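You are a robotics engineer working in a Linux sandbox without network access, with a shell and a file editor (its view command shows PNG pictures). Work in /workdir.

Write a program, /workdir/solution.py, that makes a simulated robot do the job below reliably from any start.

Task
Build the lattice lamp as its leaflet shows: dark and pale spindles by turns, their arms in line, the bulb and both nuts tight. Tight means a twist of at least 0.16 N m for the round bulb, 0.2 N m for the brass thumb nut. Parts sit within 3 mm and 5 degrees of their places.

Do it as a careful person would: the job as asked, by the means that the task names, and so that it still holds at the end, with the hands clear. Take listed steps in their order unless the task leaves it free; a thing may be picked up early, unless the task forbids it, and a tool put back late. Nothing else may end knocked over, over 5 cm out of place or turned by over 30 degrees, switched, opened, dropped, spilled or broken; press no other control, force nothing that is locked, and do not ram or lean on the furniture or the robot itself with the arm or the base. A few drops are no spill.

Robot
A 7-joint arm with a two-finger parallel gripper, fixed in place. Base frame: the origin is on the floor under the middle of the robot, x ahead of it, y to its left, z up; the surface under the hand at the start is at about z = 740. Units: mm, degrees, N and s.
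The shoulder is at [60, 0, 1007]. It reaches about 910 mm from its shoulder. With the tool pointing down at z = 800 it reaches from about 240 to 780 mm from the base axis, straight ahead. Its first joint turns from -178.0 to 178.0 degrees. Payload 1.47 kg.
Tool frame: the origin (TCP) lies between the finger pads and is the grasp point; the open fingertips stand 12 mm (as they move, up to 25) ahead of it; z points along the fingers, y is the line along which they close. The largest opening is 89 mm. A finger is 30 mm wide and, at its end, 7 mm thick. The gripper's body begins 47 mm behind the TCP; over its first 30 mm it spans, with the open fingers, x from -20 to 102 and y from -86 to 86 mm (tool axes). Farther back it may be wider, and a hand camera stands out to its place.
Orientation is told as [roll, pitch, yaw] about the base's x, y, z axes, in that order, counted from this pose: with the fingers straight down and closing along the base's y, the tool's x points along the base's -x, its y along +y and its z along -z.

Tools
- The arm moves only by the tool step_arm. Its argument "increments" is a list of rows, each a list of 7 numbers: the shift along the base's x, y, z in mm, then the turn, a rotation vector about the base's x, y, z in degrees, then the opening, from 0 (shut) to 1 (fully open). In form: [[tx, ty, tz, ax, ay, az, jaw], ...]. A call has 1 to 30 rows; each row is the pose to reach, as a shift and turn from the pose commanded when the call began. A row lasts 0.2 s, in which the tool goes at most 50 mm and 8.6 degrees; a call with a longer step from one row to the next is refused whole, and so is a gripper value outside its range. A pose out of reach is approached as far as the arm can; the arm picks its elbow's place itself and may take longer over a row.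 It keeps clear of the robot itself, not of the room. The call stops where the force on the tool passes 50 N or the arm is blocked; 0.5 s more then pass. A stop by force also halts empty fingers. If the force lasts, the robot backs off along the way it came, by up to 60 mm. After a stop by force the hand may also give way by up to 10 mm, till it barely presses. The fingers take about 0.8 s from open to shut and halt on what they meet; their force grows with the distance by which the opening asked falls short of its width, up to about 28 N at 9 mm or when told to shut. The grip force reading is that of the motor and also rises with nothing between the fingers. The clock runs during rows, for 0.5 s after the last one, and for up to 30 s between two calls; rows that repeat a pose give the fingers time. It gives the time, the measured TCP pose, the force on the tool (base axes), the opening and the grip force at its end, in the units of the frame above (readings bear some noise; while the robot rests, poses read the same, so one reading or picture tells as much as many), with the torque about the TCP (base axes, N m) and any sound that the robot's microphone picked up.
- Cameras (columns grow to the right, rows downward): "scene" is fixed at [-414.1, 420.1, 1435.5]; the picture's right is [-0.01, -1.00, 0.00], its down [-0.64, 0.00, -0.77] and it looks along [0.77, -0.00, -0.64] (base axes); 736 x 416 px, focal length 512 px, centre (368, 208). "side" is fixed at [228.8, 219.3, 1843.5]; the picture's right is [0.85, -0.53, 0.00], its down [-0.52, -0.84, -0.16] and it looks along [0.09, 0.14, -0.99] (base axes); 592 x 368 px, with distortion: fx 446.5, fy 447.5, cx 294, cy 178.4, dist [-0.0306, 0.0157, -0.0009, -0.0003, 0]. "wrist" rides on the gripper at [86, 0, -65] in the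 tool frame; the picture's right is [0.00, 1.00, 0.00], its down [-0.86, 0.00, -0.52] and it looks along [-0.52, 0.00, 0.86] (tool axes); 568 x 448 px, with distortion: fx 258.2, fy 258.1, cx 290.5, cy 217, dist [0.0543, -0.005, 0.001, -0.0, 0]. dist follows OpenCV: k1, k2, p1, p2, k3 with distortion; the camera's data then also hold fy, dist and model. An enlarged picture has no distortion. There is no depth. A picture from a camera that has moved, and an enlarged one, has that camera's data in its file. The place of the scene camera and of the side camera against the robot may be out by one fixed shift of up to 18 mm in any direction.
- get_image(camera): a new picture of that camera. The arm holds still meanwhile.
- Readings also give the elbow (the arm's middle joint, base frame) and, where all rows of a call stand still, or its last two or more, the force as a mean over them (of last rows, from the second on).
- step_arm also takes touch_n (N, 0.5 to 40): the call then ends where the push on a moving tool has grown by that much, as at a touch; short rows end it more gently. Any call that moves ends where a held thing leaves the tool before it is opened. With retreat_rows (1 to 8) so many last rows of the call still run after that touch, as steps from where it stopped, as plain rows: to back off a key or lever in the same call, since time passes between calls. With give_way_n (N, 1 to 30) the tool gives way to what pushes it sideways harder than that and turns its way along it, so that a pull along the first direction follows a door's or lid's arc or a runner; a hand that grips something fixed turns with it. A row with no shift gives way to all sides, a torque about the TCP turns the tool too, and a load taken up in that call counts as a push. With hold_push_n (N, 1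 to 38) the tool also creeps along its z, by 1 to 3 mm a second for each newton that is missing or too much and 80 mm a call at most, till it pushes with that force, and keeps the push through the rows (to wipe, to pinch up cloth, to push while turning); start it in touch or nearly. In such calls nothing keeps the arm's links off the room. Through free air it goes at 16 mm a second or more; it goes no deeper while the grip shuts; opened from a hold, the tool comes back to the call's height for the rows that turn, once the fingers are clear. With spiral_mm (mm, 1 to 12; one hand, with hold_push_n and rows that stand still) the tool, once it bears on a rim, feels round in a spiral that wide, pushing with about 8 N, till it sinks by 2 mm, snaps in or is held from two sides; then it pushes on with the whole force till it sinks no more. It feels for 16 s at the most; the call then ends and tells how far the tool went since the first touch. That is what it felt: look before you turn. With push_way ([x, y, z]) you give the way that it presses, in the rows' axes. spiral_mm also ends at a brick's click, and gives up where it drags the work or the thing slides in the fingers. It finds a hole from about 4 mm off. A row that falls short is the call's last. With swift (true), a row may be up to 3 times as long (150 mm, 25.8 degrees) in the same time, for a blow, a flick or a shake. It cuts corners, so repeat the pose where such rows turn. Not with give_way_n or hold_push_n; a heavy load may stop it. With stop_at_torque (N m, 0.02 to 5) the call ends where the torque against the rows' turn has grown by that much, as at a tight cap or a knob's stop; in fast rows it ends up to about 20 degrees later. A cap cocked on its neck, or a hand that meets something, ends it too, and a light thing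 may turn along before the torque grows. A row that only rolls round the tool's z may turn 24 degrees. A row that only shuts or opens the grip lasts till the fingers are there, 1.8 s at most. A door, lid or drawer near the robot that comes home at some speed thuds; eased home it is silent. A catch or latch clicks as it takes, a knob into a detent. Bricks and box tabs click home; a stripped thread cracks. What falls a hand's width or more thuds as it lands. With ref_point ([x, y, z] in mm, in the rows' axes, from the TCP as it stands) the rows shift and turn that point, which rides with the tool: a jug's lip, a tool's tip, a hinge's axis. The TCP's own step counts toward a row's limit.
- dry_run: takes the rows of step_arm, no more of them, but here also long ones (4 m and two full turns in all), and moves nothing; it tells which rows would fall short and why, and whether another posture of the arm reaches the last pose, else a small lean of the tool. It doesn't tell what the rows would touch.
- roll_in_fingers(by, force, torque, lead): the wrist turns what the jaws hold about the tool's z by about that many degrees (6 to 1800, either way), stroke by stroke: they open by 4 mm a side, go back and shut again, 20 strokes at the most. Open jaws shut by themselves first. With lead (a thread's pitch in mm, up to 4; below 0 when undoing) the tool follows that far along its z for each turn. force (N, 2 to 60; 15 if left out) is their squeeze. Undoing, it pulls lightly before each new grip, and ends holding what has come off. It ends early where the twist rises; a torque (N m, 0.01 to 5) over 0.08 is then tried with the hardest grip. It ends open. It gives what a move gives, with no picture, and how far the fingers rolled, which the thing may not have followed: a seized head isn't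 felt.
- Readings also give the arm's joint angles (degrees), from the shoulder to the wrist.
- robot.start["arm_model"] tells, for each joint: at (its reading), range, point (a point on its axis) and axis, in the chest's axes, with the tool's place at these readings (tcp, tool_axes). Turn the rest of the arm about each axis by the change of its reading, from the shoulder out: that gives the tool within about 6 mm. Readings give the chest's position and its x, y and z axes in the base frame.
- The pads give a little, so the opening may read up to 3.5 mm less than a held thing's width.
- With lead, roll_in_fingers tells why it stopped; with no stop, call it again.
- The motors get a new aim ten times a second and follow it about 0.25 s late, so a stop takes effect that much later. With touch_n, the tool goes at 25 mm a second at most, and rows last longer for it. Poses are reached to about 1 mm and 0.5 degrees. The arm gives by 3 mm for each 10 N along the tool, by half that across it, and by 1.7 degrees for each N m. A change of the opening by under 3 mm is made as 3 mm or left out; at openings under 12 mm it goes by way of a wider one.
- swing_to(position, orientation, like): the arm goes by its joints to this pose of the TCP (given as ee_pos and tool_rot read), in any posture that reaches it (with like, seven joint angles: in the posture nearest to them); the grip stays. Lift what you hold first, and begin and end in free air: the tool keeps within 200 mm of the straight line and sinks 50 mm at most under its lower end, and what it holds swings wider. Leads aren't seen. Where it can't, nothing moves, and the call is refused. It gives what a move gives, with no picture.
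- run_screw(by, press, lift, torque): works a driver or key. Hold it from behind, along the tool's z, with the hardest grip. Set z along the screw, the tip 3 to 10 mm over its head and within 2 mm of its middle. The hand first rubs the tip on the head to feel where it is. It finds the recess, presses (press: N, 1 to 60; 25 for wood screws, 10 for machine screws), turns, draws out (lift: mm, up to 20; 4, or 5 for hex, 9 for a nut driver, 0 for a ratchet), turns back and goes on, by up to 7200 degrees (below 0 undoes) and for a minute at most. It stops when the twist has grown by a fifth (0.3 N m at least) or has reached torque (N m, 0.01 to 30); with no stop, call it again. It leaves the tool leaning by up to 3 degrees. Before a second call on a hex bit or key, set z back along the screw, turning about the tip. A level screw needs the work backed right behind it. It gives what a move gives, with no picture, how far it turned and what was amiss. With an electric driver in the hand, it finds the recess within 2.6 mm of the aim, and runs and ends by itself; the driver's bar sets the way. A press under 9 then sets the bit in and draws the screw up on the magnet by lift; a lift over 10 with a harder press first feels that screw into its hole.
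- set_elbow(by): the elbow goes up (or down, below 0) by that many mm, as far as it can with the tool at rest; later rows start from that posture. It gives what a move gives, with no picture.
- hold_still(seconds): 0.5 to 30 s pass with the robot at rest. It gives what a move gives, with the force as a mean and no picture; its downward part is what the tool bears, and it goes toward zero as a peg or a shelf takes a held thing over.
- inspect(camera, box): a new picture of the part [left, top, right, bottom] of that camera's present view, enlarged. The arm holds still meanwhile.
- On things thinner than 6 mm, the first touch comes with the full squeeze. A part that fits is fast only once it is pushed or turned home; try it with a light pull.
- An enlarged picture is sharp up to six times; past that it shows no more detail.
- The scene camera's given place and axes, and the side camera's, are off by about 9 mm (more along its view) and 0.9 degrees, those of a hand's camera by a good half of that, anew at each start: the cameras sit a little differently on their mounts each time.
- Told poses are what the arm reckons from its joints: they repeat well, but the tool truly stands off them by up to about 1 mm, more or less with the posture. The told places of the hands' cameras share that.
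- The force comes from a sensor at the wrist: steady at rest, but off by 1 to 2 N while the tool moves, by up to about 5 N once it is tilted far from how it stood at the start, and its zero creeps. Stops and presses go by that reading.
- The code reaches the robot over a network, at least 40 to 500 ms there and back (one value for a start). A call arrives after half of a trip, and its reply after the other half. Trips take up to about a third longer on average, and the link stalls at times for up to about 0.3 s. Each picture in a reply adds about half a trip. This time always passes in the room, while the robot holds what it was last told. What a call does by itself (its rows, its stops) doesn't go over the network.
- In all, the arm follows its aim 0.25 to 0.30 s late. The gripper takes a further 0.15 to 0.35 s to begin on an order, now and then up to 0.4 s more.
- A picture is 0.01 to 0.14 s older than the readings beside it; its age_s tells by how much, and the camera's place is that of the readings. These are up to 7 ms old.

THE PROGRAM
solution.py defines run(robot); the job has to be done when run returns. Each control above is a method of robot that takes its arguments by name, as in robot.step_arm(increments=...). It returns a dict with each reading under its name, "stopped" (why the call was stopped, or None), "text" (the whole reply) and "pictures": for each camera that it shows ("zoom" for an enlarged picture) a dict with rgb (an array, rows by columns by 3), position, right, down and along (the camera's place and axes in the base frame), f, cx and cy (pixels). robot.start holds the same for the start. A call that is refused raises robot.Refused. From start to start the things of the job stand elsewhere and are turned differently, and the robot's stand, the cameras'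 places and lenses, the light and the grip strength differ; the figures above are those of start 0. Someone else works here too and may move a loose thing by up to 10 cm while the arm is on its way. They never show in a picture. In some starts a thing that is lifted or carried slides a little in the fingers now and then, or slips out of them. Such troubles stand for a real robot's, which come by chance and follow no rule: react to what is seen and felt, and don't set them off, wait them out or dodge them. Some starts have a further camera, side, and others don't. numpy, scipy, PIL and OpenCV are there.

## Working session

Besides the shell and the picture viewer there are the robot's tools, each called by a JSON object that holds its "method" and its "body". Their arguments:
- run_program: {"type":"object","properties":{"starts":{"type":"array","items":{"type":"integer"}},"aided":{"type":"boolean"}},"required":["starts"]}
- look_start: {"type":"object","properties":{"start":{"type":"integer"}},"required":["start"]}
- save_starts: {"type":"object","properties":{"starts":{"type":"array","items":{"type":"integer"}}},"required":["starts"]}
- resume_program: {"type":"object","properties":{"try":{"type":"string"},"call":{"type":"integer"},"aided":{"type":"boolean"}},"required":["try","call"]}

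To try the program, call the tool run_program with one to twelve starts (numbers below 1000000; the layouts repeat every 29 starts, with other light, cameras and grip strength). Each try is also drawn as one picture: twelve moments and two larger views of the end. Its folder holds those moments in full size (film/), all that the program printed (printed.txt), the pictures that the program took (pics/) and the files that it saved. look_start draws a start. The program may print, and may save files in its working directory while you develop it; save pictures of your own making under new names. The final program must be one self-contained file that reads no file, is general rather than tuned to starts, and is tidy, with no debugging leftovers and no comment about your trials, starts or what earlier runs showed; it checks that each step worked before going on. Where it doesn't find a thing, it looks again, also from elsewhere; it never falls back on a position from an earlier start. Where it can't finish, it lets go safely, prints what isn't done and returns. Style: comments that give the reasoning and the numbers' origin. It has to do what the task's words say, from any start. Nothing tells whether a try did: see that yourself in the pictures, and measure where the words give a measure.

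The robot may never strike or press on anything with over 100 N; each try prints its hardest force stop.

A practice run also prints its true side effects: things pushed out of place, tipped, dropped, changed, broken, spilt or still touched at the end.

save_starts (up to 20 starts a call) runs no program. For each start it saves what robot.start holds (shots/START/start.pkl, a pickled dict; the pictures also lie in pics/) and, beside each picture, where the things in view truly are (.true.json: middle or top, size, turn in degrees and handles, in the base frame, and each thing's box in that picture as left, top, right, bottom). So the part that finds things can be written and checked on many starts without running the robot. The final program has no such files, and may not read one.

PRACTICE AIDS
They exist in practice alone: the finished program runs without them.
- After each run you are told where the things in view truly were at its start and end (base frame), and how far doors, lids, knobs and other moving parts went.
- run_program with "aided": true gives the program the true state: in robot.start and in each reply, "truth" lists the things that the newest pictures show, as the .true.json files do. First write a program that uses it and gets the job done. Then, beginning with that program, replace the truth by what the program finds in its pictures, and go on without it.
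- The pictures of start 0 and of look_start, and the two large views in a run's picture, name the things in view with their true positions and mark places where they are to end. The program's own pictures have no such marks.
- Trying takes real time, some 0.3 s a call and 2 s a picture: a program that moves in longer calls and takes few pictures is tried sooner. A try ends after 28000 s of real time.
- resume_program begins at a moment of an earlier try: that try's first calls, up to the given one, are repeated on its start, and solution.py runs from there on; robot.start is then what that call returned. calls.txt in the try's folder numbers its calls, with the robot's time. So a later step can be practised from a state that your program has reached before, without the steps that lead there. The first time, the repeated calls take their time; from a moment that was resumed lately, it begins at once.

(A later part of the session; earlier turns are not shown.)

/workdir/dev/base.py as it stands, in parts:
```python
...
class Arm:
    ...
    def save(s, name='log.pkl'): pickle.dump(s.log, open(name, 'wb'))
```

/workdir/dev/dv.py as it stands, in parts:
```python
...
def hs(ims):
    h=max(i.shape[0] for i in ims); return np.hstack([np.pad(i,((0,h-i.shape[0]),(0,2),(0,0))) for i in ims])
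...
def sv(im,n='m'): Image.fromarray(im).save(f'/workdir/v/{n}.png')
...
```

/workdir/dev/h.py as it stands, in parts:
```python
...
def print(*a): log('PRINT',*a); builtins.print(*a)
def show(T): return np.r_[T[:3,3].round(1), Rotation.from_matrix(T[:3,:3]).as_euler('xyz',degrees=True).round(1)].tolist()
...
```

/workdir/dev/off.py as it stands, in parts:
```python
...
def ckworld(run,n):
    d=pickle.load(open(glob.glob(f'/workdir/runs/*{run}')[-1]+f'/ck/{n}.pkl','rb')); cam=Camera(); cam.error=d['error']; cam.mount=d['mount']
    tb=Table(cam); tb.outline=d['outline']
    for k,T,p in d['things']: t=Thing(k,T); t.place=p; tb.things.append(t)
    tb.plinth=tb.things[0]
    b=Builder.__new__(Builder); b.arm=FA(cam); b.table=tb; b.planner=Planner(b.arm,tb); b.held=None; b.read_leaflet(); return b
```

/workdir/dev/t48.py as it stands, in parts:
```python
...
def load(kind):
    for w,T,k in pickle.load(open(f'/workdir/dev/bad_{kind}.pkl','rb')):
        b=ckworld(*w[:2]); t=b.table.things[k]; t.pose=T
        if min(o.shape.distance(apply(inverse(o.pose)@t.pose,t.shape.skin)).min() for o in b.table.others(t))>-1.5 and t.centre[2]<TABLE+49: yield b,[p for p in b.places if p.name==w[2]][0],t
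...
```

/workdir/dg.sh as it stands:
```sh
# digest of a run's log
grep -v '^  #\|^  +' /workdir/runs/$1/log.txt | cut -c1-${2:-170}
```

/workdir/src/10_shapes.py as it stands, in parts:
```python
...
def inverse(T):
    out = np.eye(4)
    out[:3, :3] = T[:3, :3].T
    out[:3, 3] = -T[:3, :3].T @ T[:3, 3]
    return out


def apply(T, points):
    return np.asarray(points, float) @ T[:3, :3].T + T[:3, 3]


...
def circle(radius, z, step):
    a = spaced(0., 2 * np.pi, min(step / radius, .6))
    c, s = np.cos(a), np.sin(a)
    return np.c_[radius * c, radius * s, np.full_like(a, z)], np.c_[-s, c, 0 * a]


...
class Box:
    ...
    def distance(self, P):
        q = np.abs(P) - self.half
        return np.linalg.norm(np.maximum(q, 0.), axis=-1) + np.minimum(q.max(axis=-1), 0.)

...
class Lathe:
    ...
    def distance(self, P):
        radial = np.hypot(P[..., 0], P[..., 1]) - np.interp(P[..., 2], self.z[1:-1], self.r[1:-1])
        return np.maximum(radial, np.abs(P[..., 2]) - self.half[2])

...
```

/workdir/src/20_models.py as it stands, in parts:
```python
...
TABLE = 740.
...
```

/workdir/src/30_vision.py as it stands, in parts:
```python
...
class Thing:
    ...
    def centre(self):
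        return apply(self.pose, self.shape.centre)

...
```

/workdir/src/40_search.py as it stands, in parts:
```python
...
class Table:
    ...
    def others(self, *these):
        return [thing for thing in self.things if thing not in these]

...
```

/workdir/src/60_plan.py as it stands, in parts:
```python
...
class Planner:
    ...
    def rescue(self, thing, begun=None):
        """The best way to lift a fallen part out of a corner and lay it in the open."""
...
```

```bash
cd /workdir && bash dg.sh 043_start14 200 | sed -n '/CHECKPOINT 871/,/CHECKPOINT 1038 REC/p' | grep -v "^plan"; ls runs/043_start14/v/*.jpg | sed 's/.*\///' | sort -n | awk -F. '$1+0>880 && $1+0<1060' | tr '\n' ' '; sed -n '/CHECKPOINT 931/,/CHECKPOINT 983/p' runs/043_start14/log.txt | tail -22 | cut -c1-200
```

```text
CHECKPOINT 871 BUILD upper spindle 5 t 1686.8
look 877 pale spindle 0.87/466 [0.4, 0.3, 0.2, 0.0, 0.0, 1.1] TRUE [-0.2, 0.8, -0.1] tilt 0 vs 0.1 yaw 0.1
take 881 0.83/980 [0.0, 0.1, -0.0, -0.0, 0.0, 0.1] TRUE [37.8, -27.4, -0.1] tilt 0 vs 0.1 yaw 0.0 w 17.9
in hand 891 0.79/397 0.79/397 0.81/402 0.80/402 0.79/397 [-0.0, -0.0, 0.0, 0.0, 0.0, -0.0]  TRUE [-1.0, 0.3, -0.0] tilt 0 vs 0.2 yaw -0.4
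refit middle rail 0.78/38 [0.4, 0.5, 0.0, 0.0, 0.0, -0.1]
lowered [0.6, 0.1, 0.3] calls 4
judge 900 upper spindle 5 True 0.83/273 [-0.3, -0.3, 0.3, -0.0, 0.4, 0.4] TRUE [0.2, 0.5, 0.1] tilt 0 vs 0.5 yaw -0.5
CHECKPOINT 900 BUILD upper spindle 1 t 1730.5
look 906 pale spindle 0.83/422 [0.6, 0.7, 0.2, -0.0, 0.1, 2.2] TRUE [-0.9, 0.8, -0.2] tilt 0 vs 0.1 yaw 0.4
take 910 0.80/898 [0.0, 0.1, 0.1, 0.0, 0.0, 0.1] TRUE [-1.0, 0.7, 49.8] tilt 0 vs 0.1 yaw -0.7 w 17.9
in hand 922 0.76/405 0.76/405 0.79/405 0.79/405 0.76/405 [0.0, 0.0, 0.0, 0.0, 0.0, 0.0]  TRUE [0.1, -0.1, -0.6] tilt 0 vs 0.0 yaw -0.3
refit middle rail 0.84/61 [0.0, -0.4, -0.0, 0.0, 0.0, -0.1]
lowered [-0.4, 0.2, 0.6] calls 4
judge 931 upper spindle 1 True 0.81/318 [-0.8, -0.0, 0.3, -0.5, -0.8, -0.0] TRUE [1.1, 0.0, 0.2] tilt 0 vs 1.0 yaw -1.0
CHECKPOINT 931 BUILD upper spindle 4 t 1778.6
look 937 dark spindle 0.90/513 [-0.3, 1.0, 0.2, -0.1, -0.1, 2.3] TRUE [-0.2, -0.8, -0.1] tilt 0 vs 0.1 yaw -0.3
take 941 0.89/1030 [-0.0, 0.0, 0.2, -0.0, 0.0, -0.0] TRUE [-1.2, -0.8, 49.7] tilt 0 vs 0.1 yaw -0.2 w 16.8
in hand 950 0.85/391 0.85/391 0.86/394 0.86/392 0.85/391 [0.0, -0.0, 0.0, -0.0, -0.0, 0.0]  TRUE [-0.1, -0.9, -0.4] tilt 0 vs 0.0 yaw 0.1
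refit rack 0.87/67 [-0.5, 1.0, -0.1, 0.0, -0.0, -0.1]
lowered [0.2, 0.1, 0.4] calls 4
look 961 dark spindle 0.89/500 [1.1, -0.5, 0.3, -0.0, 0.0, 0.1] TRUE [-1.1, -0.3, -0.1] tilt 0 vs 0.0 yaw -0.1
take 965 0.87/1056 [-0.1, -0.1, -0.1, -0.0, 0.0, -0.1] TRUE [-1.0, -0.3, 50.1] tilt 0 vs 0.1 yaw -0.0 w 17.9
in hand 974 0.86/477 0.86/477 0.87/475 0.87/477 0.86/477 [-0.0, -0.0, 0.0, -0.0, -0.0, -0.0]  TRUE [-0.4, 0.4, 0.7] tilt 0 vs 0.3 yaw -0.3
refit middle rail 0.47/42 [-0.1, -0.2, 0.0, 0.0, -0.0, -0.0]
lowered [0.5, -0.6, 0.3] calls 4
judge 983 upper spindle 4 True 0.87/324 [0.1, -0.3, -0.1, -0.1, 0.1, 0.4] TRUE [-0.7, 0.0, 0.5] tilt 0 vs 0.2 yaw -0.4
CHECKPOINT 983 BUILD upper spindle 3 t 1860.7
look 989 pale spindle 0.86/389 [0.6, 1.0, 0.5, 0.0, -0.0, -0.6] TRUE [-1.0, -0.3, -0.4] tilt 0 vs 0.0 yaw 0.2
take 993 0.81/736 [-0.3, 0.1, 0.1, 0.0, 0.1, -0.0] TRUE [-0.7, -0.3, 49.5] tilt 0 vs 0.0 yaw 0.2 w 17.9
in hand 1002 0.85/291 0.85/291 0.89/302 0.89/302 0.85/291 [0.0, -0.0, 0.0, -0.0, 0.0, -0.0]  TRUE [-0.2, -0.9, 0.1] tilt 0 vs 0.2 yaw -0.0
refit rack 0.83/60 [-0.1, 0.7, -0.1, -0.0, -0.0, 0.0]
lowered [0.1, 0.3, 0.3] calls 4
look 1016 pale spindle 0.86/498 [0.3, -0.9, 0.2, 0.1, 0.0, -0.3] TRUE [-0.4, 0.9, -0.0] tilt 0 vs 0.1 yaw 0.3
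take 1020 0.82/1050 [0.0, 0.1, -0.0, 0.0, -0.0, 0.0] TRUE [-0.4, 0.8, 50.0] tilt 0 vs 0.1 yaw 0.2 w 17.9
in hand 1029 0.81/478 0.81/478 0.82/477 0.82/480 0.81/478 [0.0, -0.0, 0.0, 0.0, 0.0, 0.0]  TRUE [-0.2, 0.4, -0.1] tilt 1 vs 0.3 yaw -0.2
refit middle rail 0.63/47 [0.1, 0.1, 0.0, 0.0, 0.0, -0.0]
lowered [0.7, 0.5, 0.3] calls 4
judge 1038 upper spindle 3 True 0.87/328 [0.0, 0.1, 0.0, -0.2, 0.5, 0.3] TRUE [-0.3, 0.3, 0.4] tilt 0 vs 0.6 yaw -0.2
CHECKPOINT 1038 BUILD upper spindle 2 t 1947.9
PRINT upper spindle 2: no grip has room
CHECKPOINT 1038 RECOVER upper spindle 2 t 1947.9
881.jpg 891.jpg 900.jpg 906.jpg 910.jpg 922.jpg 931.jpg 937.jpg 941.jpg 950.jpg 961.jpg 965.jpg 974.jpg 983.jpg 989.jpg 993.jpg 1002.jpg 1016.jpg 1020.jpg 1029.jpg 1038.jpg 1039s.jpg 1048.jpg 1052.jpg 1055.jpg plan upper spindle 4 cost -2.3 tilt 0 final True take [444.1, 509.3, 806.1, 180.0, 0.0, 15.1] put [577.7, 231.5, 909.6, 179.9, -0.1, -38.0] 0.1s
  #962 1x[0.9,-0.6,-9.7,-0,0,0.1,0.3] -> [443.8,509,856.2] F[0.3,-0.1,-0.5] T[0,0.05,0] w30.7  
  #963 11x[0,0,-50,0,0,0,0.3]{'touch_n': 6.0} -> [444.1,509,805.5] F[0.2,-0.2,-0.6] T[0,0.02,0] w30.7 j[49,43,5,82,-4,55,40] 
  #966 1x[0,0,0,0,0,0,0] -> [444.2,509.1,805.9] F[0.2,-0.2,-0.5] T[0,0.01,-0.01] w17.9  
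  #968 5x[0,0,20,0,0,0,0]{'touch_n': 12.0} -> [443.9,509.1,826.1] F[0,-0.4,-1.1] T[0.04,0,-0.01] w17.9  
  #969 3x[0,0,30,0,0,0,0] -> [443.9,509.3,855.6] F[-0.3,-0.4,-0.9] T[0.05,-0.05,-0.01] w17.9  
take 965 0.87/1056 [-0.1, -0.1, -0.1, -0.0, 0.0, -0.1] TRUE [-1.0, -0.3, 50.1] tilt 0 vs 0.1 yaw -0.0 w 17.9
  #970 2x[-0.3,0.1,39,0,-0,-0,0] -> [443.7,509.5,894.8] F[0.2,-0.4,-1.1] T[0.05,0.01,-0.01] w17.9  
  #971 17x[133.9,-277.9,66.6,-0.1,-0.1,-53,0] -> [577.3,231.5,960.7] F[0.2,-0.3,-0.9] T[0.02,0.02,0] w17.9 j[32,19,-9,94,3,68,60] 
  #972 1x[0,0,-15,0,0,0,0] -> [577.5,231.6,946.4] F[0.2,-0.2,-0.9] T[0.01,0.03,-0.01] w17.9  
in hand 974 0.86/477 0.86/477 0.87/475 0.87/477 0.86/477 [-0.0, -0.0, 0.0, -0.0, -0.0, -0.0]  TRUE [-0.4, 0.4, 0.7] tilt 0 vs 0.3 yaw -0.3
refit middle rail 0.47/42 [-0.1, -0.2, 0.0, 0.0, -0.0, -0.0]
  #975 1x[-0,-0.3,-0.2,0,0,-0.1,0] -> [577.6,230.6,946.5] F[0.3,-0.1,-0.7] T[-0.01,0.04,-0.01] w17.9  
  #976 5x[0,0,-23.7,0,-0,0,0]{'touch_n': 6.0} -> [577.6,230.6,922.4] F[0.4,-0.2,-0.8] T[0.02,0.05,0] w17.9  
  #977 6x[0,0,-8.5,-0,0,-0,0]{'touch_n': 14.0} -> [577.8,230.7,914.7] F[0.9,0,-0.7] T[0.05,-0.01,-0.01] w17.9  
  #978 5x[0,0,-6.5,0,-0,0,0]{'touch_n': 9.0} -> [578.1,230.6,909.9] F[-0.4,-0.4,3.1] T[0.03,0.1,0] w17.9  
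lowered [0.5, -0.6, 0.3] calls 4
  #979 1x[0,0,0,0,0,0,0.3] -> [577.9,230.8,907.7] F[0.1,-0.2,-0.6] T[0.02,0.02,-0.01] w28.0  
  #980 3x[0,0,15,0,0,0,0.3] -> [577.5,230.5,923.3] F[0.1,-0.1,-0.8] T[0.01,0.02,-0.01] w28.0  
  #981 3x[0,0,35,0,0,0,0.3] -> [577.5,230.7,958.4] F[0.3,-0.2,-0.8] T[0.01,0.05,0] w28.0  
judge 983 upper spindle 4 True 0.87/324 [0.1, -0.3, -0.1, -0.1, 0.1, 0.4] TRUE [-0.7, 0.0, 0.5] tilt 0 vs 0.2 yaw -0.4
CHECKPOINT 983 BUILD upper spindle 3 t 1860.7
```

```bash
cd /workdir && python3 - <<'EOF'
import pickle,numpy as np,glob,cv2
from PIL import Image
for n in (900,922,931,974,983,1029,1038,1045,1048,1055):
    try: d=pickle.load(open(f'runs/043_start14/v/{n}.pkl','rb'))
    except Exception as e: continue
    T=[q for q in d['truth'] if q['name']=='pale spindle' and np.linalg.norm(np.array(q['centre'])-[606,210,895])<25]
    print(n,[(q['centre'],q['tilt'],q['yaw']) for q in T])
ims=[np.array(Image.open(f'runs/043_start14/v/{n}.jpg').resize((426,336))) for n in (983,1029,1038,1048,1052,1055)]
Image.fromarray(np.vstack([np.hstack(ims[:3]),np.hstack(ims[3:])])).save('v/m.png')
EOF
sed -n '/CHECKPOINT 983/,/CHECKPOINT 1038 REC/p' runs/043_start14/log.txt | tail -24 | cut -c1-200; sed -n '/CHECKPOINT 1038 REC/,/judge 1055/p' runs/043_start14/log.txt | cut -c1-200
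```

```text
900 [([606.0, 210.0, 895.0], 0, -38.0)]
922 [([606.0, 210.0, 895.0], 0, -38.0)]
931 [([615.0, 215.0, 896.0], 16, -50.0)]
974 [([615.0, 215.0, 896.0], 16, -50.0)]
983 [([614.0, 215.0, 897.0], 16, -49.0)]
1029 [([614.0, 215.0, 897.0], 16, -49.0)]
1038 [([614.0, 215.0, 897.0], 16, -48.0)]
1045 [([614.0, 215.0, 897.0], 16, -48.0)]
1048 [([614.0, 215.0, 897.0], 16, -48.0)]
1055 [([614.0, 215.0, 897.0], 16, -48.0)]
plan upper spindle 3 cost -2.3 tilt 0 final True take [678.4, 98.1, 806.0, 180.0, 0.1, -75.3] put [549.2, 253.5, 909.6, 179.9, -0.1, -38.0] 0.0s
  #1017 1x[0.3,-1,-9.9,0.1,0,-0.3,0.3] -> [678.5,97.9,856.8] F[0.1,-0.1,-0.5] T[0.01,0.02,-0.01] w30.7  
  #1018 10x[0,0,-50,0,0,0,0.3]{'touch_n': 6.0} -> [678.5,97.9,806.5] F[0.1,-0.2,-0.5] T[0.01,0,-0.01] w30.7 j[14,40,-7,87,6,53,81] 
  #1021 1x[0,0,0,0,0,0,0] -> [678.4,97.9,806.3] F[0,-0.2,-0.4] T[0.01,0.01,-0.02] w17.9  
  #1023 5x[0,0,20,0,0,0,0]{'touch_n': 12.0} -> [678.3,98,825.8] F[0.4,-0.3,-0.9] T[0.03,0.06,-0.01] w17.9  
  #1024 3x[0,0,30,0,0,0,0] -> [678.2,97.9,856.1] F[0.3,-0.2,-0.7] T[0.02,0.04,-0.02] w17.9  
take 1020 0.82/1050 [0.0, 0.1, -0.0, 0.0, -0.0, 0.0] TRUE [-0.4, 0.8, 50.0] tilt 0 vs 0.1 yaw 0.2 w 17.9
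  #1025 2x[-0.2,0,39.1,0.1,-0.1,-0.1,0] -> [678,97.8,895.6] F[0.2,-0.4,-0.4] T[0.04,0.04,-0.01] w17.9  
  #1026 12x[-128.7,155.4,105,-0.3,0.1,37.4,0] -> [549.2,253.1,999.7] F[0.5,-0.3,-0.7] T[0.04,0.06,-0.01] w17.9 j[26,15,2,93,-1,73,66] 
  #1027 2x[0,0,-53.4,0,0,0,0] -> [549.8,253.7,947.6] F[0.3,-0.1,-0.7] T[0,0.03,-0.01] w17.9  
in hand 1029 0.81/478 0.81/478 0.82/477 0.82/480 0.81/478 [0.0, -0.0, 0.0, 0.0, 0.0, 0.0]  TRUE [-0.2, 0.4, -0.1] tilt 1 vs 0.3 yaw -0.2
refit middle rail 0.63/47 [0.1, 0.1, 0.0, 0.0, 0.0, -0.0]
  #1030 1x[0.1,0,0.3,0.1,0,-0.1,0] -> [549.5,253.5,947.3] F[0.3,-0.2,-0.8] T[0.01,0.05,0] w17.9  
  #1031 5x[0,0,-24.5,0,0,0,0]{'touch_n': 6.0} -> [549.2,253.6,922.4] F[0.4,-0.1,-0.5] T[-0.01,0.05,-0.01] w17.9  
  #1032 6x[0,0,-8.5,0,0,0,0]{'touch_n': 14.0} -> [549.7,253.2,914] F[0.4,-0.2,-0.5] T[-0.01,0.02,-0.01] w17.9  
  #1033 5x[0,0,-6.5,0,0,0,0]{'touch_n': 9.0} -> [550.2,254,910.2] F[-0.8,-0.7,4.2] T[-0.01,0.13,-0.01] w17.9  
lowered [0.7, 0.5, 0.3] calls 4
  #1034 1x[0,0,0,0,0,0,0.3] -> [550,253.9,910.2] F[0.4,-0.2,-0.7] T[0,0.06,0] w28.0  
  #1035 4x[0,0,15,0,0,0,0.3] -> [549.8,253.5,922.6] F[0.3,-0.2,-0.7] T[0.01,0.02,0] w28.0  
  #1036 3x[0,0,35,0,0,0,0.3] -> [549,252.9,957.3] F[0.2,0,-0.6] T[-0.01,0.03,0] w28.0  
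judge 1038 upper spindle 3 True 0.87/328 [0.0, 0.1, 0.0, -0.2, 0.5, 0.3] TRUE [-0.3, 0.3, 0.4] tilt 0 vs 0.6 yaw -0.2
CHECKPOINT 1038 BUILD upper spindle 2 t 1947.9
PRINT upper spindle 2: no grip has room
CHECKPOINT 1038 RECOVER upper spindle 2 t 1947.9
CHECKPOINT 1038 RECOVER upper spindle 2 t 1947.9
TRUTH [(' plinth', [576.0, 287.0, 845.0], 0), ('spindle', [549.0, 254.0, 813.0], 0), ('spindle', [606.0, 209.0, 813.0], 0), ('spindle', [577.0, 231.0, 895.0], 0), ('spindle', [493.0, 298.0, 813.0], 0)
  #1040 4x[-0.3,-0.3,122.4,-0.1,0,0.1,0.3] -> [549.1,253.3,1080.2] F[0.3,-0.3,-0.6] T[0.02,0.04,-0.02] w28.0  
  #1041 1x[0.1,0.4,0.2,0,-0.1,0,0.3] -> [549.1,253.2,1079.7] F[0.2,-0.3,-0.6] T[0.02,0.03,-0.02] w28.0  
  #1042 1x[0,0,0,0,0,0,1] -> [549.1,253.2,1079.8] F[0.4,-0.2,-0.6] T[0,0.06,-0.01] w88.3  
  #1043 20x[-13.8,111.1,-32.2,-2.8,4.6,142.7,1] -> [536,364.5,1047.9] F[0.3,-0.1,-0.7] T[-0.01,0.03,-0.01] w88.3 j[24,29,22,66,-14,88,-60] 
  #1046 11x[-71.5,-95.6,-0.1,-0.1,0,75.1,1] -> [464.3,268.3,1047.8] F[0.4,-0.1,-0.3] T[-0.01,0.06,0] w88.3 j[6,-2,28,107,-1,72,-146] 
  #1049 20x[73.3,-46.9,-0,7.1,3.7,-145.6,1] -> [537.9,222.1,1048.3] F[0.2,-0.1,-0.4] T[0.01,0.02,0] w88.3 j[6,8,19,95,-2,76,-8] 
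  #1050 15x[51.3,-45.9,0.1,1.1,6.8,-109.2,1] -> [588.9,176.3,1047.7] F[0.1,-0.6,-0.7] T[0.05,0.03,-0.01] w88.3 j[11,16,7,84,2,80,93] 
  #1053 12x[66.7,49.3,-2.7,13.2,-13.2,84.2,1] -> [655.2,225.6,1045.9] F[0.1,0,-0.3] T[-0.01,0.01,-0.01] w88.3 j[3,35,20,60,5,85,8] 
refit plinth 0.72/2676 [0.7, -0.2, 0.3, -0.0, -0.0, -0.2]
judge 1055 upper spindle 3 True 0.70/891 [-0.2, 0.2, -0.1, 0.1, 0.1, 0.5] TRUE [-0.6, 0.3, 0.2] tilt 0 vs 0.1 yaw -0.3
```

View /workdir/v/m.png

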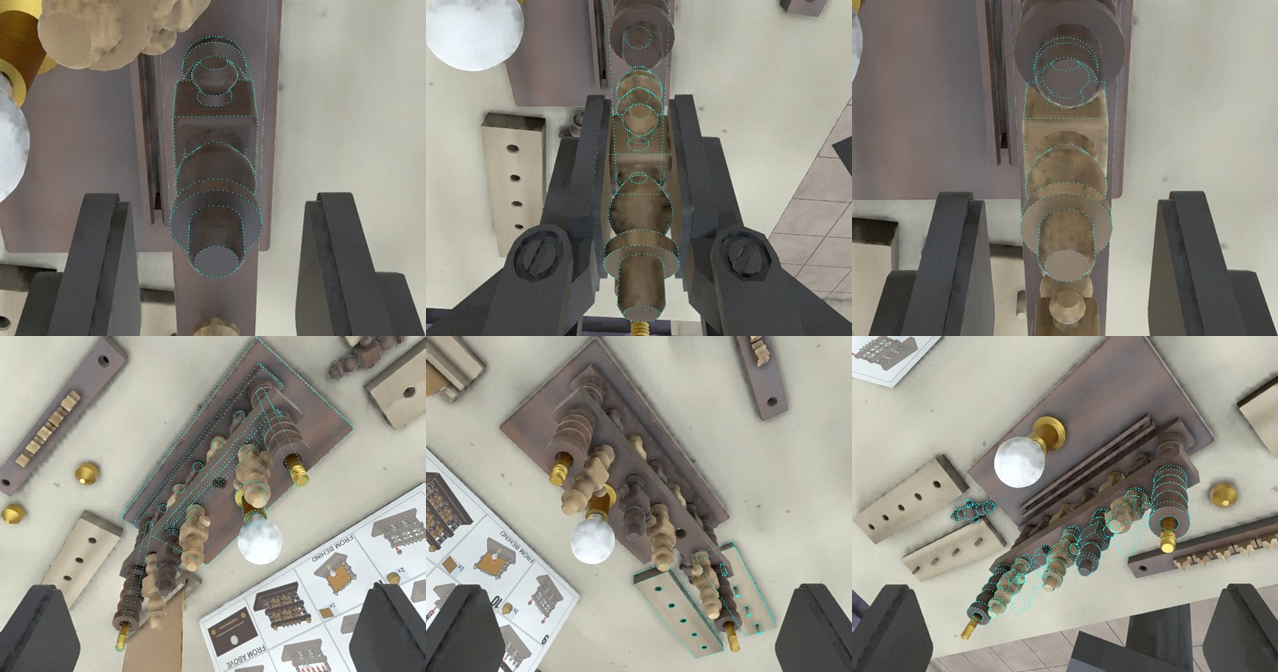

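```bash
cd /workdir && sed -n '/^take 910/,/CHECKPOINT 931/p' runs/043_start14/log.txt | cut -c1-220; python3 - <<'EOF'
import pickle,numpy as np
for n in (900,906,910,922,931,937):
    d=pickle.load(open(f'/workdir/runs/043_start14/v/{n}.pkl','rb'))
    print(n,[(q['name'][:4],q['centre'],q['tilt']) for q in d['truth'] if 'pale' in q['name'] and q['centre'][2]>880], [(q['centre'],q['yaw']) for q in d['truth'] if 'rail' in q['name'] or 'plinth' in q['name']])
EOF
```

```text
take 910 0.80/898 [0.0, 0.1, 0.1, 0.0, 0.0, 0.1] TRUE [-1.0, 0.7, 49.8] tilt 0 vs 0.1 yaw -0.7 w 17.9
  #915 2x[-0.1,0.5,38.8,0,-0,-0.1,0] -> [790.8,18,894.1] F[0.3,-0.1,-0.9] T[-0.03,0,-0.01] w17.9  
  #916 20x[-227.3,244.7,45.2,-1.4,11.6,143.4,0] -> [563.3,262.2,939.4] F[0.3,-0.2,-0.8] T[0.02,0.05,0] w17.9 j[-5,26,34,93,-1,68,-80] 
  #917 5x[-66.9,32.7,51,9,1,34.9,0] -> [496.5,294.8,990.1] F[-0.1,-0.2,-0.9] T[0.03,0.01,-0.03] w17.9  
  #918 1x[0,0,-22.5,-0,-0,0,0] -> [496.5,295.4,967.1] F[0.1,-0.1,-0.8] T[0.02,0.03,-0.03] w17.9  
  #919 1x[0,0,-22.5,-0,-0,0,0]{'touch_n': 10.0} -> [496.9,295,944.8] F[0.1,-0.2,-0.6] T[0.03,0.03,-0.01] w17.9  
  #920 set_elbow{'by': 200} -> [496.9,295.1,945.6] F[0.3,-0.3,-0.8] T[0.05,0.05,-0.01] w17.9  
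in hand 922 0.76/405 0.76/405 0.79/405 0.79/405 0.76/405 [0.0, 0.0, 0.0, 0.0, 0.0, 0.0]  TRUE [0.1, -0.1, -0.6] tilt 0 vs 0.0 yaw -0.3
refit middle rail 0.84/61 [0.0, -0.4, -0.0, 0.0, 0.0, -0.1]
  #923 1x[-0.3,-0.2,-0.2,-0.2,0,-0.3,0] -> [496.9,295.1,945.4] F[0.2,-0.2,-0.8] T[0.03,0.03,-0.01] w17.9  
  #924 5x[0,0,-24.1,0,0,0,0]{'touch_n': 6.0} -> [495.7,294.9,920.5] F[0.1,-0.2,-0.6] T[0.04,0.03,-0.02] w17.9  
  #925 6x[0,0,-8.5,0,0,0,0]{'touch_n': 14.0} -> [496,295.5,912] F[0.1,0,-0.6] T[0.05,0.04,-0.02] w17.9  
  #926 5x[0,0,-6.5,0,0,0,0]{'touch_n': 9.0} -> [496.2,295.3,908.8] F[-1.2,0.1,4.6] T[0.06,0.05,-0.02] w17.9  
lowered [-0.4, 0.2, 0.6] calls 4
  #927 1x[0,0,0,0,0,0,0.3] -> [496.3,295.3,908.5] F[0,-0.2,-0.7] T[0.04,0.02,-0.02] w28.0  
  #928 3x[0,0,15,0,0,0,0.3] -> [496.3,295.3,921.3] F[0,-0.2,-0.8] T[0.03,0.04,-0.03] w28.0  
  #929 3x[0,0,35,0,0,0,0.3] -> [496.5,295.2,955.8] F[0.2,-0.2,-0.9] T[0.04,0.05,-0.02] w28.0  
judge 931 upper spindle 1 True 0.81/318 [-0.8, -0.0, 0.3, -0.5, -0.8, -0.0] TRUE [1.1, 0.0, 0.2] tilt 0 vs 1.0 yaw -1.0
CHECKPOINT 931 BUILD upper spindle 4 t 1778.6
900 [('pale', [606.0, 210.0, 895.0], 0)] [([576.0, 287.0, 845.0], -38.0), ([549.0, 254.0, 854.0], 142.0)]
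906 [('pale', [606.0, 210.0, 895.0], 0)] [([576.0, 287.0, 845.0], -38.0), ([549.0, 254.0, 854.0], 142.0)]
910 [('pale', [606.0, 210.0, 895.0], 0)] [([576.0, 287.0, 845.0], -38.0), ([549.0, 254.0, 854.0], 142.0)]
922 [('pale', [606.0, 210.0, 895.0], 0), ('pale', [493.0, 298.0, 931.0], 0)] [([576.0, 287.0, 845.0], -38.0), ([549.0, 254.0, 854.0], 142.0)]
931 [('pale', [615.0, 215.0, 896.0], 16), ('pale', [493.0, 298.0, 895.0], 0)] [([576.0, 287.0, 845.0], -38.0), ([550.0, 253.0, 854.0], 142.0)]
937 [('pale', [615.0, 215.0, 896.0], 16), ('pale', [493.0, 298.0, 895.0], 0)] [([576.0, 287.0, 845.0], -38.0), ([550.0, 253.0, 854.0], 142.0)]
```

```bash
cd /workdir && grep -n "def lean" -B1 -A6 src/10_shapes.py; grep -n "lean [<>]" src/*.py | cut -c1-150; cat > dev/t48.py <<'EOF'
exec(open('/workdir/dev/off.py').read())
def top(b,t,R=150,s=1.4,extra=()):
    im=np.full((int(2*R*s),)*2+(3,),255,np.uint8)
    P=[(apply(o.pose,o.shape.skin),o is t) for o in b.table.things]
    Q=np.vstack([np.c_[p,np.full(len(p),f)] for p,f in P]+[np.c_[e,np.full(len(e),2)] for e in extra]); Q=Q[np.argsort(Q[:,2])]
    for x,y,z,f in Q:
        u,v=int((R-(y-t.centre[1]))*s),int((R-(x-t.centre[0]))*s); g=int(np.clip(200-(z-TABLE)*1.2,0,200))
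        cv2.circle(im,(u,v),2 if f<2 else 1,(255,0,0) if f==1 else (0,160,255) if f==2 else (g,g,g),-1)
    return im
CASES=[('043_start1',1495,'right nut',[524,279,758]),('043_start2',307,'lower spindle 4',[485,-148,749]),('043_start2',926,'upper spindle 3',[485,-148,749]),('043_start14',1038,'upper spindle 2',[440,424,750])]
def case(c):
    b=ckworld(*c[:2]); t=min(b.table.things,key=lambda o:np.linalg.norm(o.centre-c[3])); return b,[p for p in b.places if p.name==c[2]][0],t
if __name__=='__main__':
    ims=[]
    for c in CASES:
        b,place,t=case(c); ims.append(top(b,t,110))
        print(c,t.kind,show(t.pose),t.lean,b.planner.rescue(t).cost,sorted((round(float(o.shape.distance(apply(inverse(o.pose)@t.pose,t.shape.skin)).min())),o.kind) for o in b.table.others(t))[:3])
    sv(hs(ims))
EOF
python3 dev/t48.py
```

```text
src/40_search.py:247:        upright = thing.lean < 20
src/40_search.py:313:                    if 'spindle' in thing.kind and thing.lean < 20:
src/40_search.py:322:                if thing.lean < 20 and not known and not self.over_plinth(thing.centre):
src/40_search.py:344:                edges = self.settle(thing, views, reach, attitudes if thing.lean > 20 else ())
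src/60_plan.py:99:            if thing.kind == 'nut' and thing.lean > 45:
src/60_plan.py:101:                lean = 36. if thing.lean < 110 else 85.
src/60_plan.py:140:                onward = (own + put).min() if thing.kind == 'nut' and thing.lean > 45 else on.min()
src/70_work.py:31:    return LEVEL if thing.lean < 20 or laid_flat(thing) is not None else FREE
src/70_work.py:169:        if 'spindle' in thing.kind and thing.lean < 20:
src/70_work.py:332:        if plan.thing.kind == 'nut' and plan.thing.lean > 20:
src/80_build.py:68:        for group in ([thing for thing in things if self.table.over_plinth(thing.centre, 45. * (thing.lean > 20))], things):
('043_start1', 1495, 'right nut', [524, 279, 758]) nut [523.9, 278.8, 758.5, 176.83, 51.09, 175.47] 128.84196140625863 inf [(3, 'plinth'), (31, 'pale spindle'), (33, 'dark spindle')]
('043_start2', 307, 'lower spindle 4', [485, -148, 749]) pale spindle [448.3, -130.8, 748.7, -90.0, 0.26, -114.1] 90.0031573761161 inf [(0, 'plinth'), (22, 'stand'), (36, 'dark spindle')]
('043_start2', 926, 'upper spindle 3', [485, -148, 749]) pale spindle [448.3, -130.8, 748.7, -90.0, 0.26, -114.1] 90.0031573761161 inf [(0, 'plinth'), (22, 'stand'), (26, 'pale spindle')]
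('043_start14', 1038, 'upper spindle 2', [440, 424, 750]) dark spindle [461.8, 390.1, 748.5, 90.0, -10.27, -148.0] 89.99905548459067 inf [(-2, 'pegs'), (13, 'rack'), (17, 'plinth')]
```

View /workdir/v/m.png

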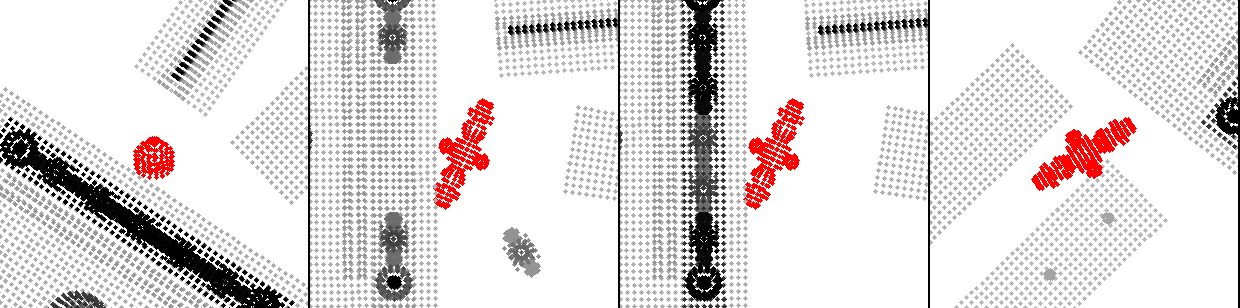

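```bash
cd /workdir && grep -n "lean" src/10_shapes.py; bash dg.sh 043_start1 210 | sed -n '/DROPPED dark spindle \[161/,/BUILD top rail/p' | grep -v '^judge.*True\|^refit\|^lowered\|^in hand\|^take\|^  rej\|^TRUTH\|^recog\|RECOVER' | head -70
```

```text
PRINT DROPPED dark spindle [161.0, 765.5, 869.1]
PRINT upper spindle 4: the part slipped out
+ dark spindle 0.39/-0.69 [160.9, 765.9, 740.4, 0.0, 0.0, 175.3] TRUE [0.1, -0.9, -0.4] tilt 0 vs 0.0 yaw 0.7
CHECKPOINT 600 BUILD upper spindle 4 t 1230.1
plan upper spindle 4 cost 6.0 tilt -15 final False take [160.8, 765.2, 819.9, 180.0, -15.0, 85.3] put [326.3, 543.0, 830.5, 180.0, -15.0, 105.0] 0.3s
look 604 dark spindle 0.88/531 [-0.2, -0.1, -0.3, -0.2, 0.0, 0.6] TRUE [0.3, -0.9, -0.1] tilt 0 vs 0.2 yaw 0.2
plan upper spindle 4 cost 3.5 tilt -15 final False take [160.6, 765.3, 819.6, -180.0, -14.8, 85.8] put [257.7, 611.1, 830.6, 180.0, -15.0, 45.0] 0.2s
plan upper spindle 4 cost 0.3 tilt 0 final True take [258.8, 612.2, 806.1, -180.0, -0.0, 135.1] put [500.5, 317.5, 909.7, -180.0, -0.1, 56.8] 0.2s
look 628 dark spindle 0.89/500 [0.1, -0.6, -0.3, -0.0, -0.0, 0.4] TRUE [0.1, -0.6, 0.2] tilt 0 vs 0.1 yaw -0.5
plan upper spindle 4 cost -2.2 tilt 0 final True take [258.9, 611.6, 805.8, -180.0, 0.1, 135.5] put [500.5, 317.5, 909.7, -180.0, -0.1, 56.8] 0.0s
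CHECKPOINT 650 BUILD upper spindle 3 t 1330.2
plan upper spindle 3 cost 0.2 tilt 0 final True take [520.7, 119.0, 795.0, -180.0, -0.0, 41.7] put [480.6, 287.5, 909.7, -180.0, -0.1, 56.8] 0.1s
look 656 pale spindle 0.90/499 [0.1, -0.2, 0.2, 0.0, 0.1, -0.5] TRUE [-0.8, 0.1, -0.2] tilt 0 vs 0.1 yaw -0.2
plan upper spindle 3 cost -2.3 tilt 0 final True take [520.8, 118.9, 795.2, -179.9, 0.0, 41.2] put [480.6, 287.5, 909.7, -180.0, -0.1, 56.8] 0.1s
PRINT DROPPED pale spindle [481.1, 287.4, 946.3]
PRINT upper spindle 3: the part slipped out
judge 690 upper spindle 4 False 0.15/963 [0.7, -0.1, 3.4, -0.2, -0.1, -1.0] TRUE [19.7, 30.6, -85.4] tilt 0 vs 0.2 yaw 13.3
judge 690 upper spindle 1 False 0.16/933 [-0.7, -0.1, 2.2, -0.4, 0.2, 0.0] TRUE [20.3, 29.9, -84.2] tilt 0 vs 0.4 yaw 4.3
judge 690 upper spindle 5 False 0.14/972 [-0.3, -0.4, 3.6, -0.2, -0.7, -1.1] TRUE [-19.0, -29.2, -85.6] tilt 0 vs 0.7 yaw 5.3
judge 690 upper spindle 3 False 0.10/950 [-0.8, -0.2, 3.1, -0.8, -0.4, 0.7] TRUE [-19.1, -30.2, -85.1] tilt 0 vs 0.9 yaw 3.6
+ dark spindle 0.24/0.57 [522.7, 473.1, 748.8, 90.0, 0.5, -141.7] TRUE [-0.9, -0.5, 0.2] tilt 90 vs 90.0 yaw 0.7
+ pale spindle 0.16/-0.60 [598.9, 381.1, 748.8, -90.0, -0.5, -162.8] TRUE [0.2, 0.1, 0.2] tilt 90 vs 90.0 yaw -0.2
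+ pale spindle 0.20/0.51 [436.1, 577.7, 748.6, 90.0, 13.5, -129.1] TRUE [-0.1, -0.9, 2.4] tilt 90 vs 90.0 yaw -0.9
+ pale spindle 0.17/0.50 [502.5, 81.0, 745.8, 76.2, 3.1, 103.5] TRUE [-0.1, -0.6, -0.3] tilt 77 vs 76.2 yaw -15.5
CHECKPOINT 823 BUILD upper spindle 5 t 1682.7
plan upper spindle 5 cost 0.8 tilt 105 final False take [513.0, 84.9, 769.4, 176.9, 1.2, 13.4] put ROUGH 0.9s
look 828 pale spindle 0.66/637 [0.2, -0.2, 0.8, -8.6, -1.8, -2.0] TRUE [-0.3, -0.5, -0.9] tilt 77 vs 76.6 yaw -13.5
plan upper spindle 5 cost -1.2 tilt 105 final False take [512.6, 87.8, 769.7, 168.1, 1.3, 11.2] put ROUGH 0.1s
PRINT LAID DOWN [172.1, 347.0, 819.6, 168.6, 1.5, 11.4]
PRINT upper spindle 5: the part was laid in the open and is looked for anew
+ pale spindle 0.29/-0.63 [242.8, 340.7, 748.9, -90.0, 0.4, 87.3] TRUE [0.2, -0.6, 0.1] tilt 90 vs 90.0 yaw -0.3
CHECKPOINT 867 BUILD upper spindle 5 t 1785.9
plan upper spindle 5 cost 10.1 tilt -60 final False take [230.4, 341.4, 771.0, 179.6, 30.0, -2.9] put [307.5, 555.4, 818.6, 180.0, -60.0, -30.0] 0.4s
look 871 pale spindle 0.86/587 [0.1, 0.5, 0.2, 0.3, 0.0, -0.0] TRUE [0.0, -1.1, -0.1] tilt 90 vs 90.0 yaw -0.3
plan upper spindle 5 cost 7.7 tilt -60 final False take [230.5, 341.8, 771.2, 179.9, 30.0, -2.7] put [307.5, 555.4, 818.6, 180.0, -60.0, -30.0] 0.2s
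plan upper spindle 5 cost 0.9 tilt -10 final True take [324.9, 541.6, 805.8, 180.0, -10.0, 60.0] put [519.1, 346.6, 910.0, -180.0, -10.1, 56.7] 0.4s
look 898 pale spindle 0.86/470 [-0.2, 0.4, 0.3, -0.0, 0.0, -0.7] TRUE [-1.1, -0.2, -0.4] tilt 0 vs 0.0 yaw -0.3
plan upper spindle 5 cost -1.8 tilt -10 final True take [324.8, 542.0, 806.1, -180.0, -10.0, 59.3] put [519.1, 346.6, 910.0, -180.0, -10.1, 56.7] 0.1s
CHECKPOINT 921 BUILD upper spindle 1 t 1885.4
plan upper spindle 1 cost 0.9 tilt 0 final False take [621.4, 346.2, 760.1, -180.0, 0.5, 17.2] put ROUGH 0.4s
look 927 pale spindle 0.73/642 [-0.0, -0.2, 0.1, -0.1, 0.3, -0.0] TRUE [0.2, 0.4, 0.2] tilt 90 vs 90.0 yaw -0.2
plan upper spindle 1 cost -1.6 tilt 0 final False take [621.4, 345.9, 760.1, 180.0, 0.9, 17.2] put ROUGH 0.3s
PRINT LAID DOWN [210.1, 353.0, 810.3, 180.0, 0.6, 16.8]
PRINT upper spindle 1: the part was laid in the open and is looked for anew
+ pale spindle 0.22/0.63 [211.8, 311.6, 748.9, 90.0, 1.4, -162.6] TRUE [-0.9, 0.2, 0.1] tilt 90 vs 90.0 yaw -0.4
CHECKPOINT 962 BUILD upper spindle 1 t 1961.1
plan upper spindle 1 cost 10.2 tilt -60 final False take [191.2, 376.0, 771.1, 178.4, 30.0, 106.6] put [307.0, 555.0, 818.6, 180.0, -60.0, -30.0] 0.2s
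look 968 pale spindle 0.88/590 [-0.4, -0.4, 0.1, -0.3, 0.8, -0.3] TRUE [-0.7, 0.5, 0.0] tilt 90 vs 90.0 yaw -0.0
plan upper spindle 1 cost 7.6 tilt -60 final False take [191.4, 375.8, 771.2, 179.4, 30.0, 106.8] put [556.3, 165.6, 818.6, 180.0, -60.0, 135.0] 0.2s
plan upper spindle 1 cost 1.1 tilt 10 final True take [538.7, 179.0, 805.8, 180.0, 10.0, -135.0] put [443.0, 230.3, 909.9, -180.0, 9.9, 56.9] 0.1s
look 995 pale spindle 0.81/535 [0.6, -0.3, 0.2, 0.1, -0.0, -0.0] TRUE [-0.1, 0.5, -0.2] tilt 0 vs 0.1 yaw 0.0
plan upper spindle 1 cost -1.4 tilt 10 final True take [539.2, 178.6, 805.9, 180.0, 10.1, -135.0] put [443.0, 230.3, 909.9, -180.0, 9.9, 56.9] 0.1s
CHECKPOINT 1019 BUILD upper spindle 4 t 2077.4
plan upper spindle 4 cost 9.7 tilt -60 final False take [368.0, 484.6, 771.1, -179.3, 30.0, 157.5] put [307.0, 555.0, 818.6, 180.0, -60.0, -30.0] 0.5s
look 1026 dark spindle 0.16/623 [3.0, 6.0, -0.4, 1.4, -0.7, -10.4] TRUE [-85.9, -46.3, 0.5] tilt 90 vs 90.0 yaw 10.3
PRINT upper spindle 4: the part is not where it was
+ dark spindle 0.34/-0.59 [270.7, 442.9, 749.0, -90.0, 1.0, -113.1] TRUE [-0.5, -0.2, 0.0] tilt 90 vs 90.0 yaw 0.1
+ pale spindle 0.19/-0.48 [374.7, 627.4, 749.4, -90.0, 13.6, -130.1] TRUE [-0.3, 0.3, 1.6] tilt 90 vs 90.0 yaw 0.1
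CHECKPOINT 1048 BUILD upper spindle 4 t 2130.6
plan upper spindle 4 cost 9.8 tilt -60 final False take [282.0, 437.6, 771.1, 178.8, 30.0, 156.3] put [307.0, 555.0, 818.6, 180.0, -60.0, -30.0] 0.5s
look 1055 dark spindle 0.89/585 [0.3, -0.3, -0.1, -0.8, 0.3, 0.0] TRUE [-0.8, 0.1, 0.1] tilt 90 vs 89.9 yaw 0.1
plan upper spindle 4 cost 7.2 tilt -60 final False take [282.4, 437.6, 771.0, 179.8, 30.1, 156.8] put [556.2, 165.1, 818.6, 180.0, -60.0, 135.0] 0.2s
plan upper spindle 4 cost 0.7 tilt 0 final True take [540.8, 181.0, 806.0, 180.0, -0.0, -135.0] put [500.9, 318.5, 910.2, -180.0, -0.1, 56.9] 0.4s
look 1083 dark spindle 0.85/496 [0.0, -0.1, -0.1, 0.1, -0.0, 0.2] TRUE [0.2, 0.2, 0.1] tilt 0 vs 0.1 yaw -0.1
plan upper spindle 4 cost -1.8 tilt 0 final True take [540.8, 180.8, 805.9, 180.0, 0.1, -134.9] put [500.9, 318.5, 910.2, -180.0, -0.1, 56.9] 0.0s
CHECKPOINT 1106 BUILD upper spindle 3 t 2263.0
plan upper spindle 3 cost 1.7 tilt 0 final False take [400.4, 595.9, 759.3, -180.0, 13.6, -130.1] put ROUGH 0.1s
look 1113 pale spindle 0.61/646 [0.3, 0.4, 0.1, 3.2, -2.6, 0.8] TRUE [-0.9, -0.5, 1.5] tilt 90 vs 90.0 yaw -0.7
plan upper spindle 3 cost 1.9 tilt -15 final False take [398.6, 593.6, 760.4, -180.0, 2.7, -129.3] put ROUGH 0.1s
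PRINT LAID DOWN [188.5, 351.4, 810.1, 179.9, 2.4, 170.9]
```

```bash
cd /workdir && bash dg.sh 043_start6 210 | sed -n '/DROPPED nut \[496/,$p' | grep -v '^judge.*True\|^refit\|^lowered\|^in hand\|^take\|^TRUTH\|^arms' | head -70
```

```text
PRINT DROPPED nut [496.3, 191.1, 987.1]
PRINT left nut: the part slipped out
CHECKPOINT 1236 RECOVER left nut t 2275.4
judge 1255 left nut False 0.20/321 [0.0, -0.0, 5.9, -0.0, 0.0, -0.0] 
recognise 6s missing {'nut': 1} gone []
  rejected [('nut', 0.09, [591.0, 62.0, 750.0]), ('nut', 0.08, [590.0, 62.0, 752.0]), ('nut', 0.08, [596.0, 63.0, 765.0])]
recognise 3s missing {'nut': 1} gone []
  rejected [('nut', 0.15, [595.0, 59.0, 752.0]), ('nut', 0.06, [592.0, 60.0, 756.0]), ('nut', 0.03, [589.0, 64.0, 762.0])]
recognise 3s missing {} gone []
+ holder 0.39/0.67 [623.7, 17.8, 740.2, 0.0, -0.0, 132.5] 
+ nut 0.24/0.52 [596.0, 58.1, 740.0, 0.0, 0.0, 0.0] 
  rejected []
CHECKPOINT 1356 BUILD left nut t 2453.9
plan left nut cost 0.9 tilt 0 final True take [430.3, 152.4, 767.4, 180.0, 0.0, -90.0] put [332.1, 394.0, 976.6, 179.9, -0.1, -84.0] 0.1s
look 1361 nut 0.96/321 [-0.1, -0.7, -0.3, 0.0, 0.0, 0.0] 
plan left nut cost -1.6 tilt 0 final True take [430.2, 151.7, 767.1, 180.0, 0.0, -90.0] put [332.1, 394.0, 976.6, 179.9, -0.1, -84.0] 0.0s
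    TEXT fingers rolled: 360.0 | strokes: 3
    TEXT fingers rolled: 360.0 | strokes: 3
    TEXT fingers rolled: 360.0 | strokes: 3
    TEXT fingers rolled: 360.0 | strokes: 3
    TEXT fingers rolled: 360.0 | strokes: 3
    TEXT fingers rolled: 360.0 | strokes: 3
    TEXT fingers rolled: 55.0 | strokes: 2 | stopped: the twist at the wrist rose to the torque asked for
CHECKPOINT 1405 BUILD right nut t 2719.5
plan right nut cost 1.3 tilt 0 final False take [588.2, 65.8, 767.9, 180.0, 0.0, -45.0] put ROUGH 0.1s
look 1410 nut 0.69/243 [-0.7, -0.5, 0.1, -0.0, -0.0, -0.0] 
plan right nut cost -1.3 tilt 0 final False take [587.6, 65.3, 767.9, -180.0, -0.0, -45.0] put ROUGH 0.1s
PRINT DROPPED nut [507.2, 112.6, 785.4]
PRINT LAID DOWN [507.2, 112.6, 785.4, 180.0, 0.2, -44.9]
PRINT right nut: the part slipped out
CHECKPOINT 1423 RECOVER right nut t 2752.2
recognise 8s missing {} gone []
+ nut 0.27/-0.54 [563.6, 88.8, 752.9, 55.5, 90.0, -109.8] 
  rejected [('nut', 0.01, [383.0, 288.0, 753.0]), ('nut', 0.0, [679.0, 338.0, 751.0]), ('nut', 0.0, [681.0, 342.0, 752.0])]
CHECKPOINT 1445 BUILD right nut t 2789.0
plan right nut cost 7.1 tilt 66 final False take [546.3, 84.3, 772.8, 180.0, -24.0, 14.7] put [520.7, 105.0, 773.8, 180.0, 30.0, -0.0] 0.3s
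look 1450 nut 0.80/393 [-1.7, -0.1, -5.3, -1.8, 6.6, 0.2] 
plan right nut cost 5.5 tilt 66 final False take [547.0, 84.8, 769.5, 180.0, -17.1, 14.9] put [520.7, 105.0, 773.8, 180.0, 30.0, -0.0] 0.4s
PRINT right nut: the nut was tipped up and is looked for anew
CHECKPOINT 1468 RECOVER right nut t 2830.8
recognise 8s missing {} gone []
+ nut 0.50/0.72 [521.4, 104.7, 740.2, -0.0, 0.0, -0.0] 
  rejected [('nut', 0.0, [670.0, 336.0, 752.0]), ('nut', 0.0, [664.0, 324.0, 752.0]), ('nut', 0.0, [748.0, 336.0, 752.0])]
CHECKPOINT 1490 BUILD right nut t 2865.2
plan right nut cost 0.8 tilt 0 final True take [521.4, 104.7, 767.5, 180.0, 0.0, -0.0] put [492.3, 263.9, 976.3, 179.9, 0.1, 5.9] 0.0s
look 1495 nut 0.98/324 [-0.0, 0.2, -0.5, 0.0, 0.0, -0.0] 
plan right nut cost -1.7 tilt 0 final True take [521.4, 104.9, 767.0, -180.0, 0.0, -0.0] put [492.3, 263.9, 976.3, 179.9, 0.1, 5.9] 0.1s
    TEXT fingers rolled: 360.0 | strokes: 4
    TEXT fingers rolled: 360.0 | strokes: 4
    TEXT fingers rolled: 360.0 | strokes: 4
    TEXT fingers rolled: 360.0 | strokes: 4
    TEXT fingers rolled: 360.0 | strokes: 4
    TEXT fingers rolled: 360.0 | strokes: 4
    TEXT fingers rolled: 1.0 | strokes: 2 | stopped: the twist at the wrist rose to the torque asked for
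CHECKPOINT 1558 BUILD panel t 3163.4
confirm panel 0.48/902 [718.7, 247.6, 751.8, 3.9, -0.2, 146.9]
plan panel cost 3.8 tilt 0 final True take [665.5, 293.5, 913.7, 178.9, -0.2, 146.9] put [380.8, 401.1, 931.3, -176.9, -0.0, 140.9] 0.1s
look 1576 panel 0.43/311 [0.1, 0.2, -0.0, 0.1, -0.0, 0.0] 
PRINT panel: the part is not where it was
CHECKPOINT 1576 RECOVER panel t 3213.2
recognise 1s missing {} gone []
+ panel 0.09/0.72 [717.8, 246.6, 751.9, 5.3, -0.0, 146.9] 
  rejected [('panel', 0.0, [806.0, 271.0, 826.0])]
CHECKPOINT 1613 BUILD panel t 3279.1
confirm panel 0.48/902 [718.8, 247.6, 751.8, 3.9, -0.2, 147.0]
plan panel cost 3.8 tilt 0 final True take [665.7, 293.3, 913.7, 178.9, -0.2, 147.0] put [380.8, 401.1, 931.3, -176.9, -0.0, 140.9] 0.1s
look 1632 panel 0.44/327 [0.4, 0.7, -0.1, 0.2, -0.2, 0.0] 
PRINT panel: the part is not where it was
CHECKPOINT 1632 RECOVER panel t 3328.5
recognise 1s missing {} gone []
```

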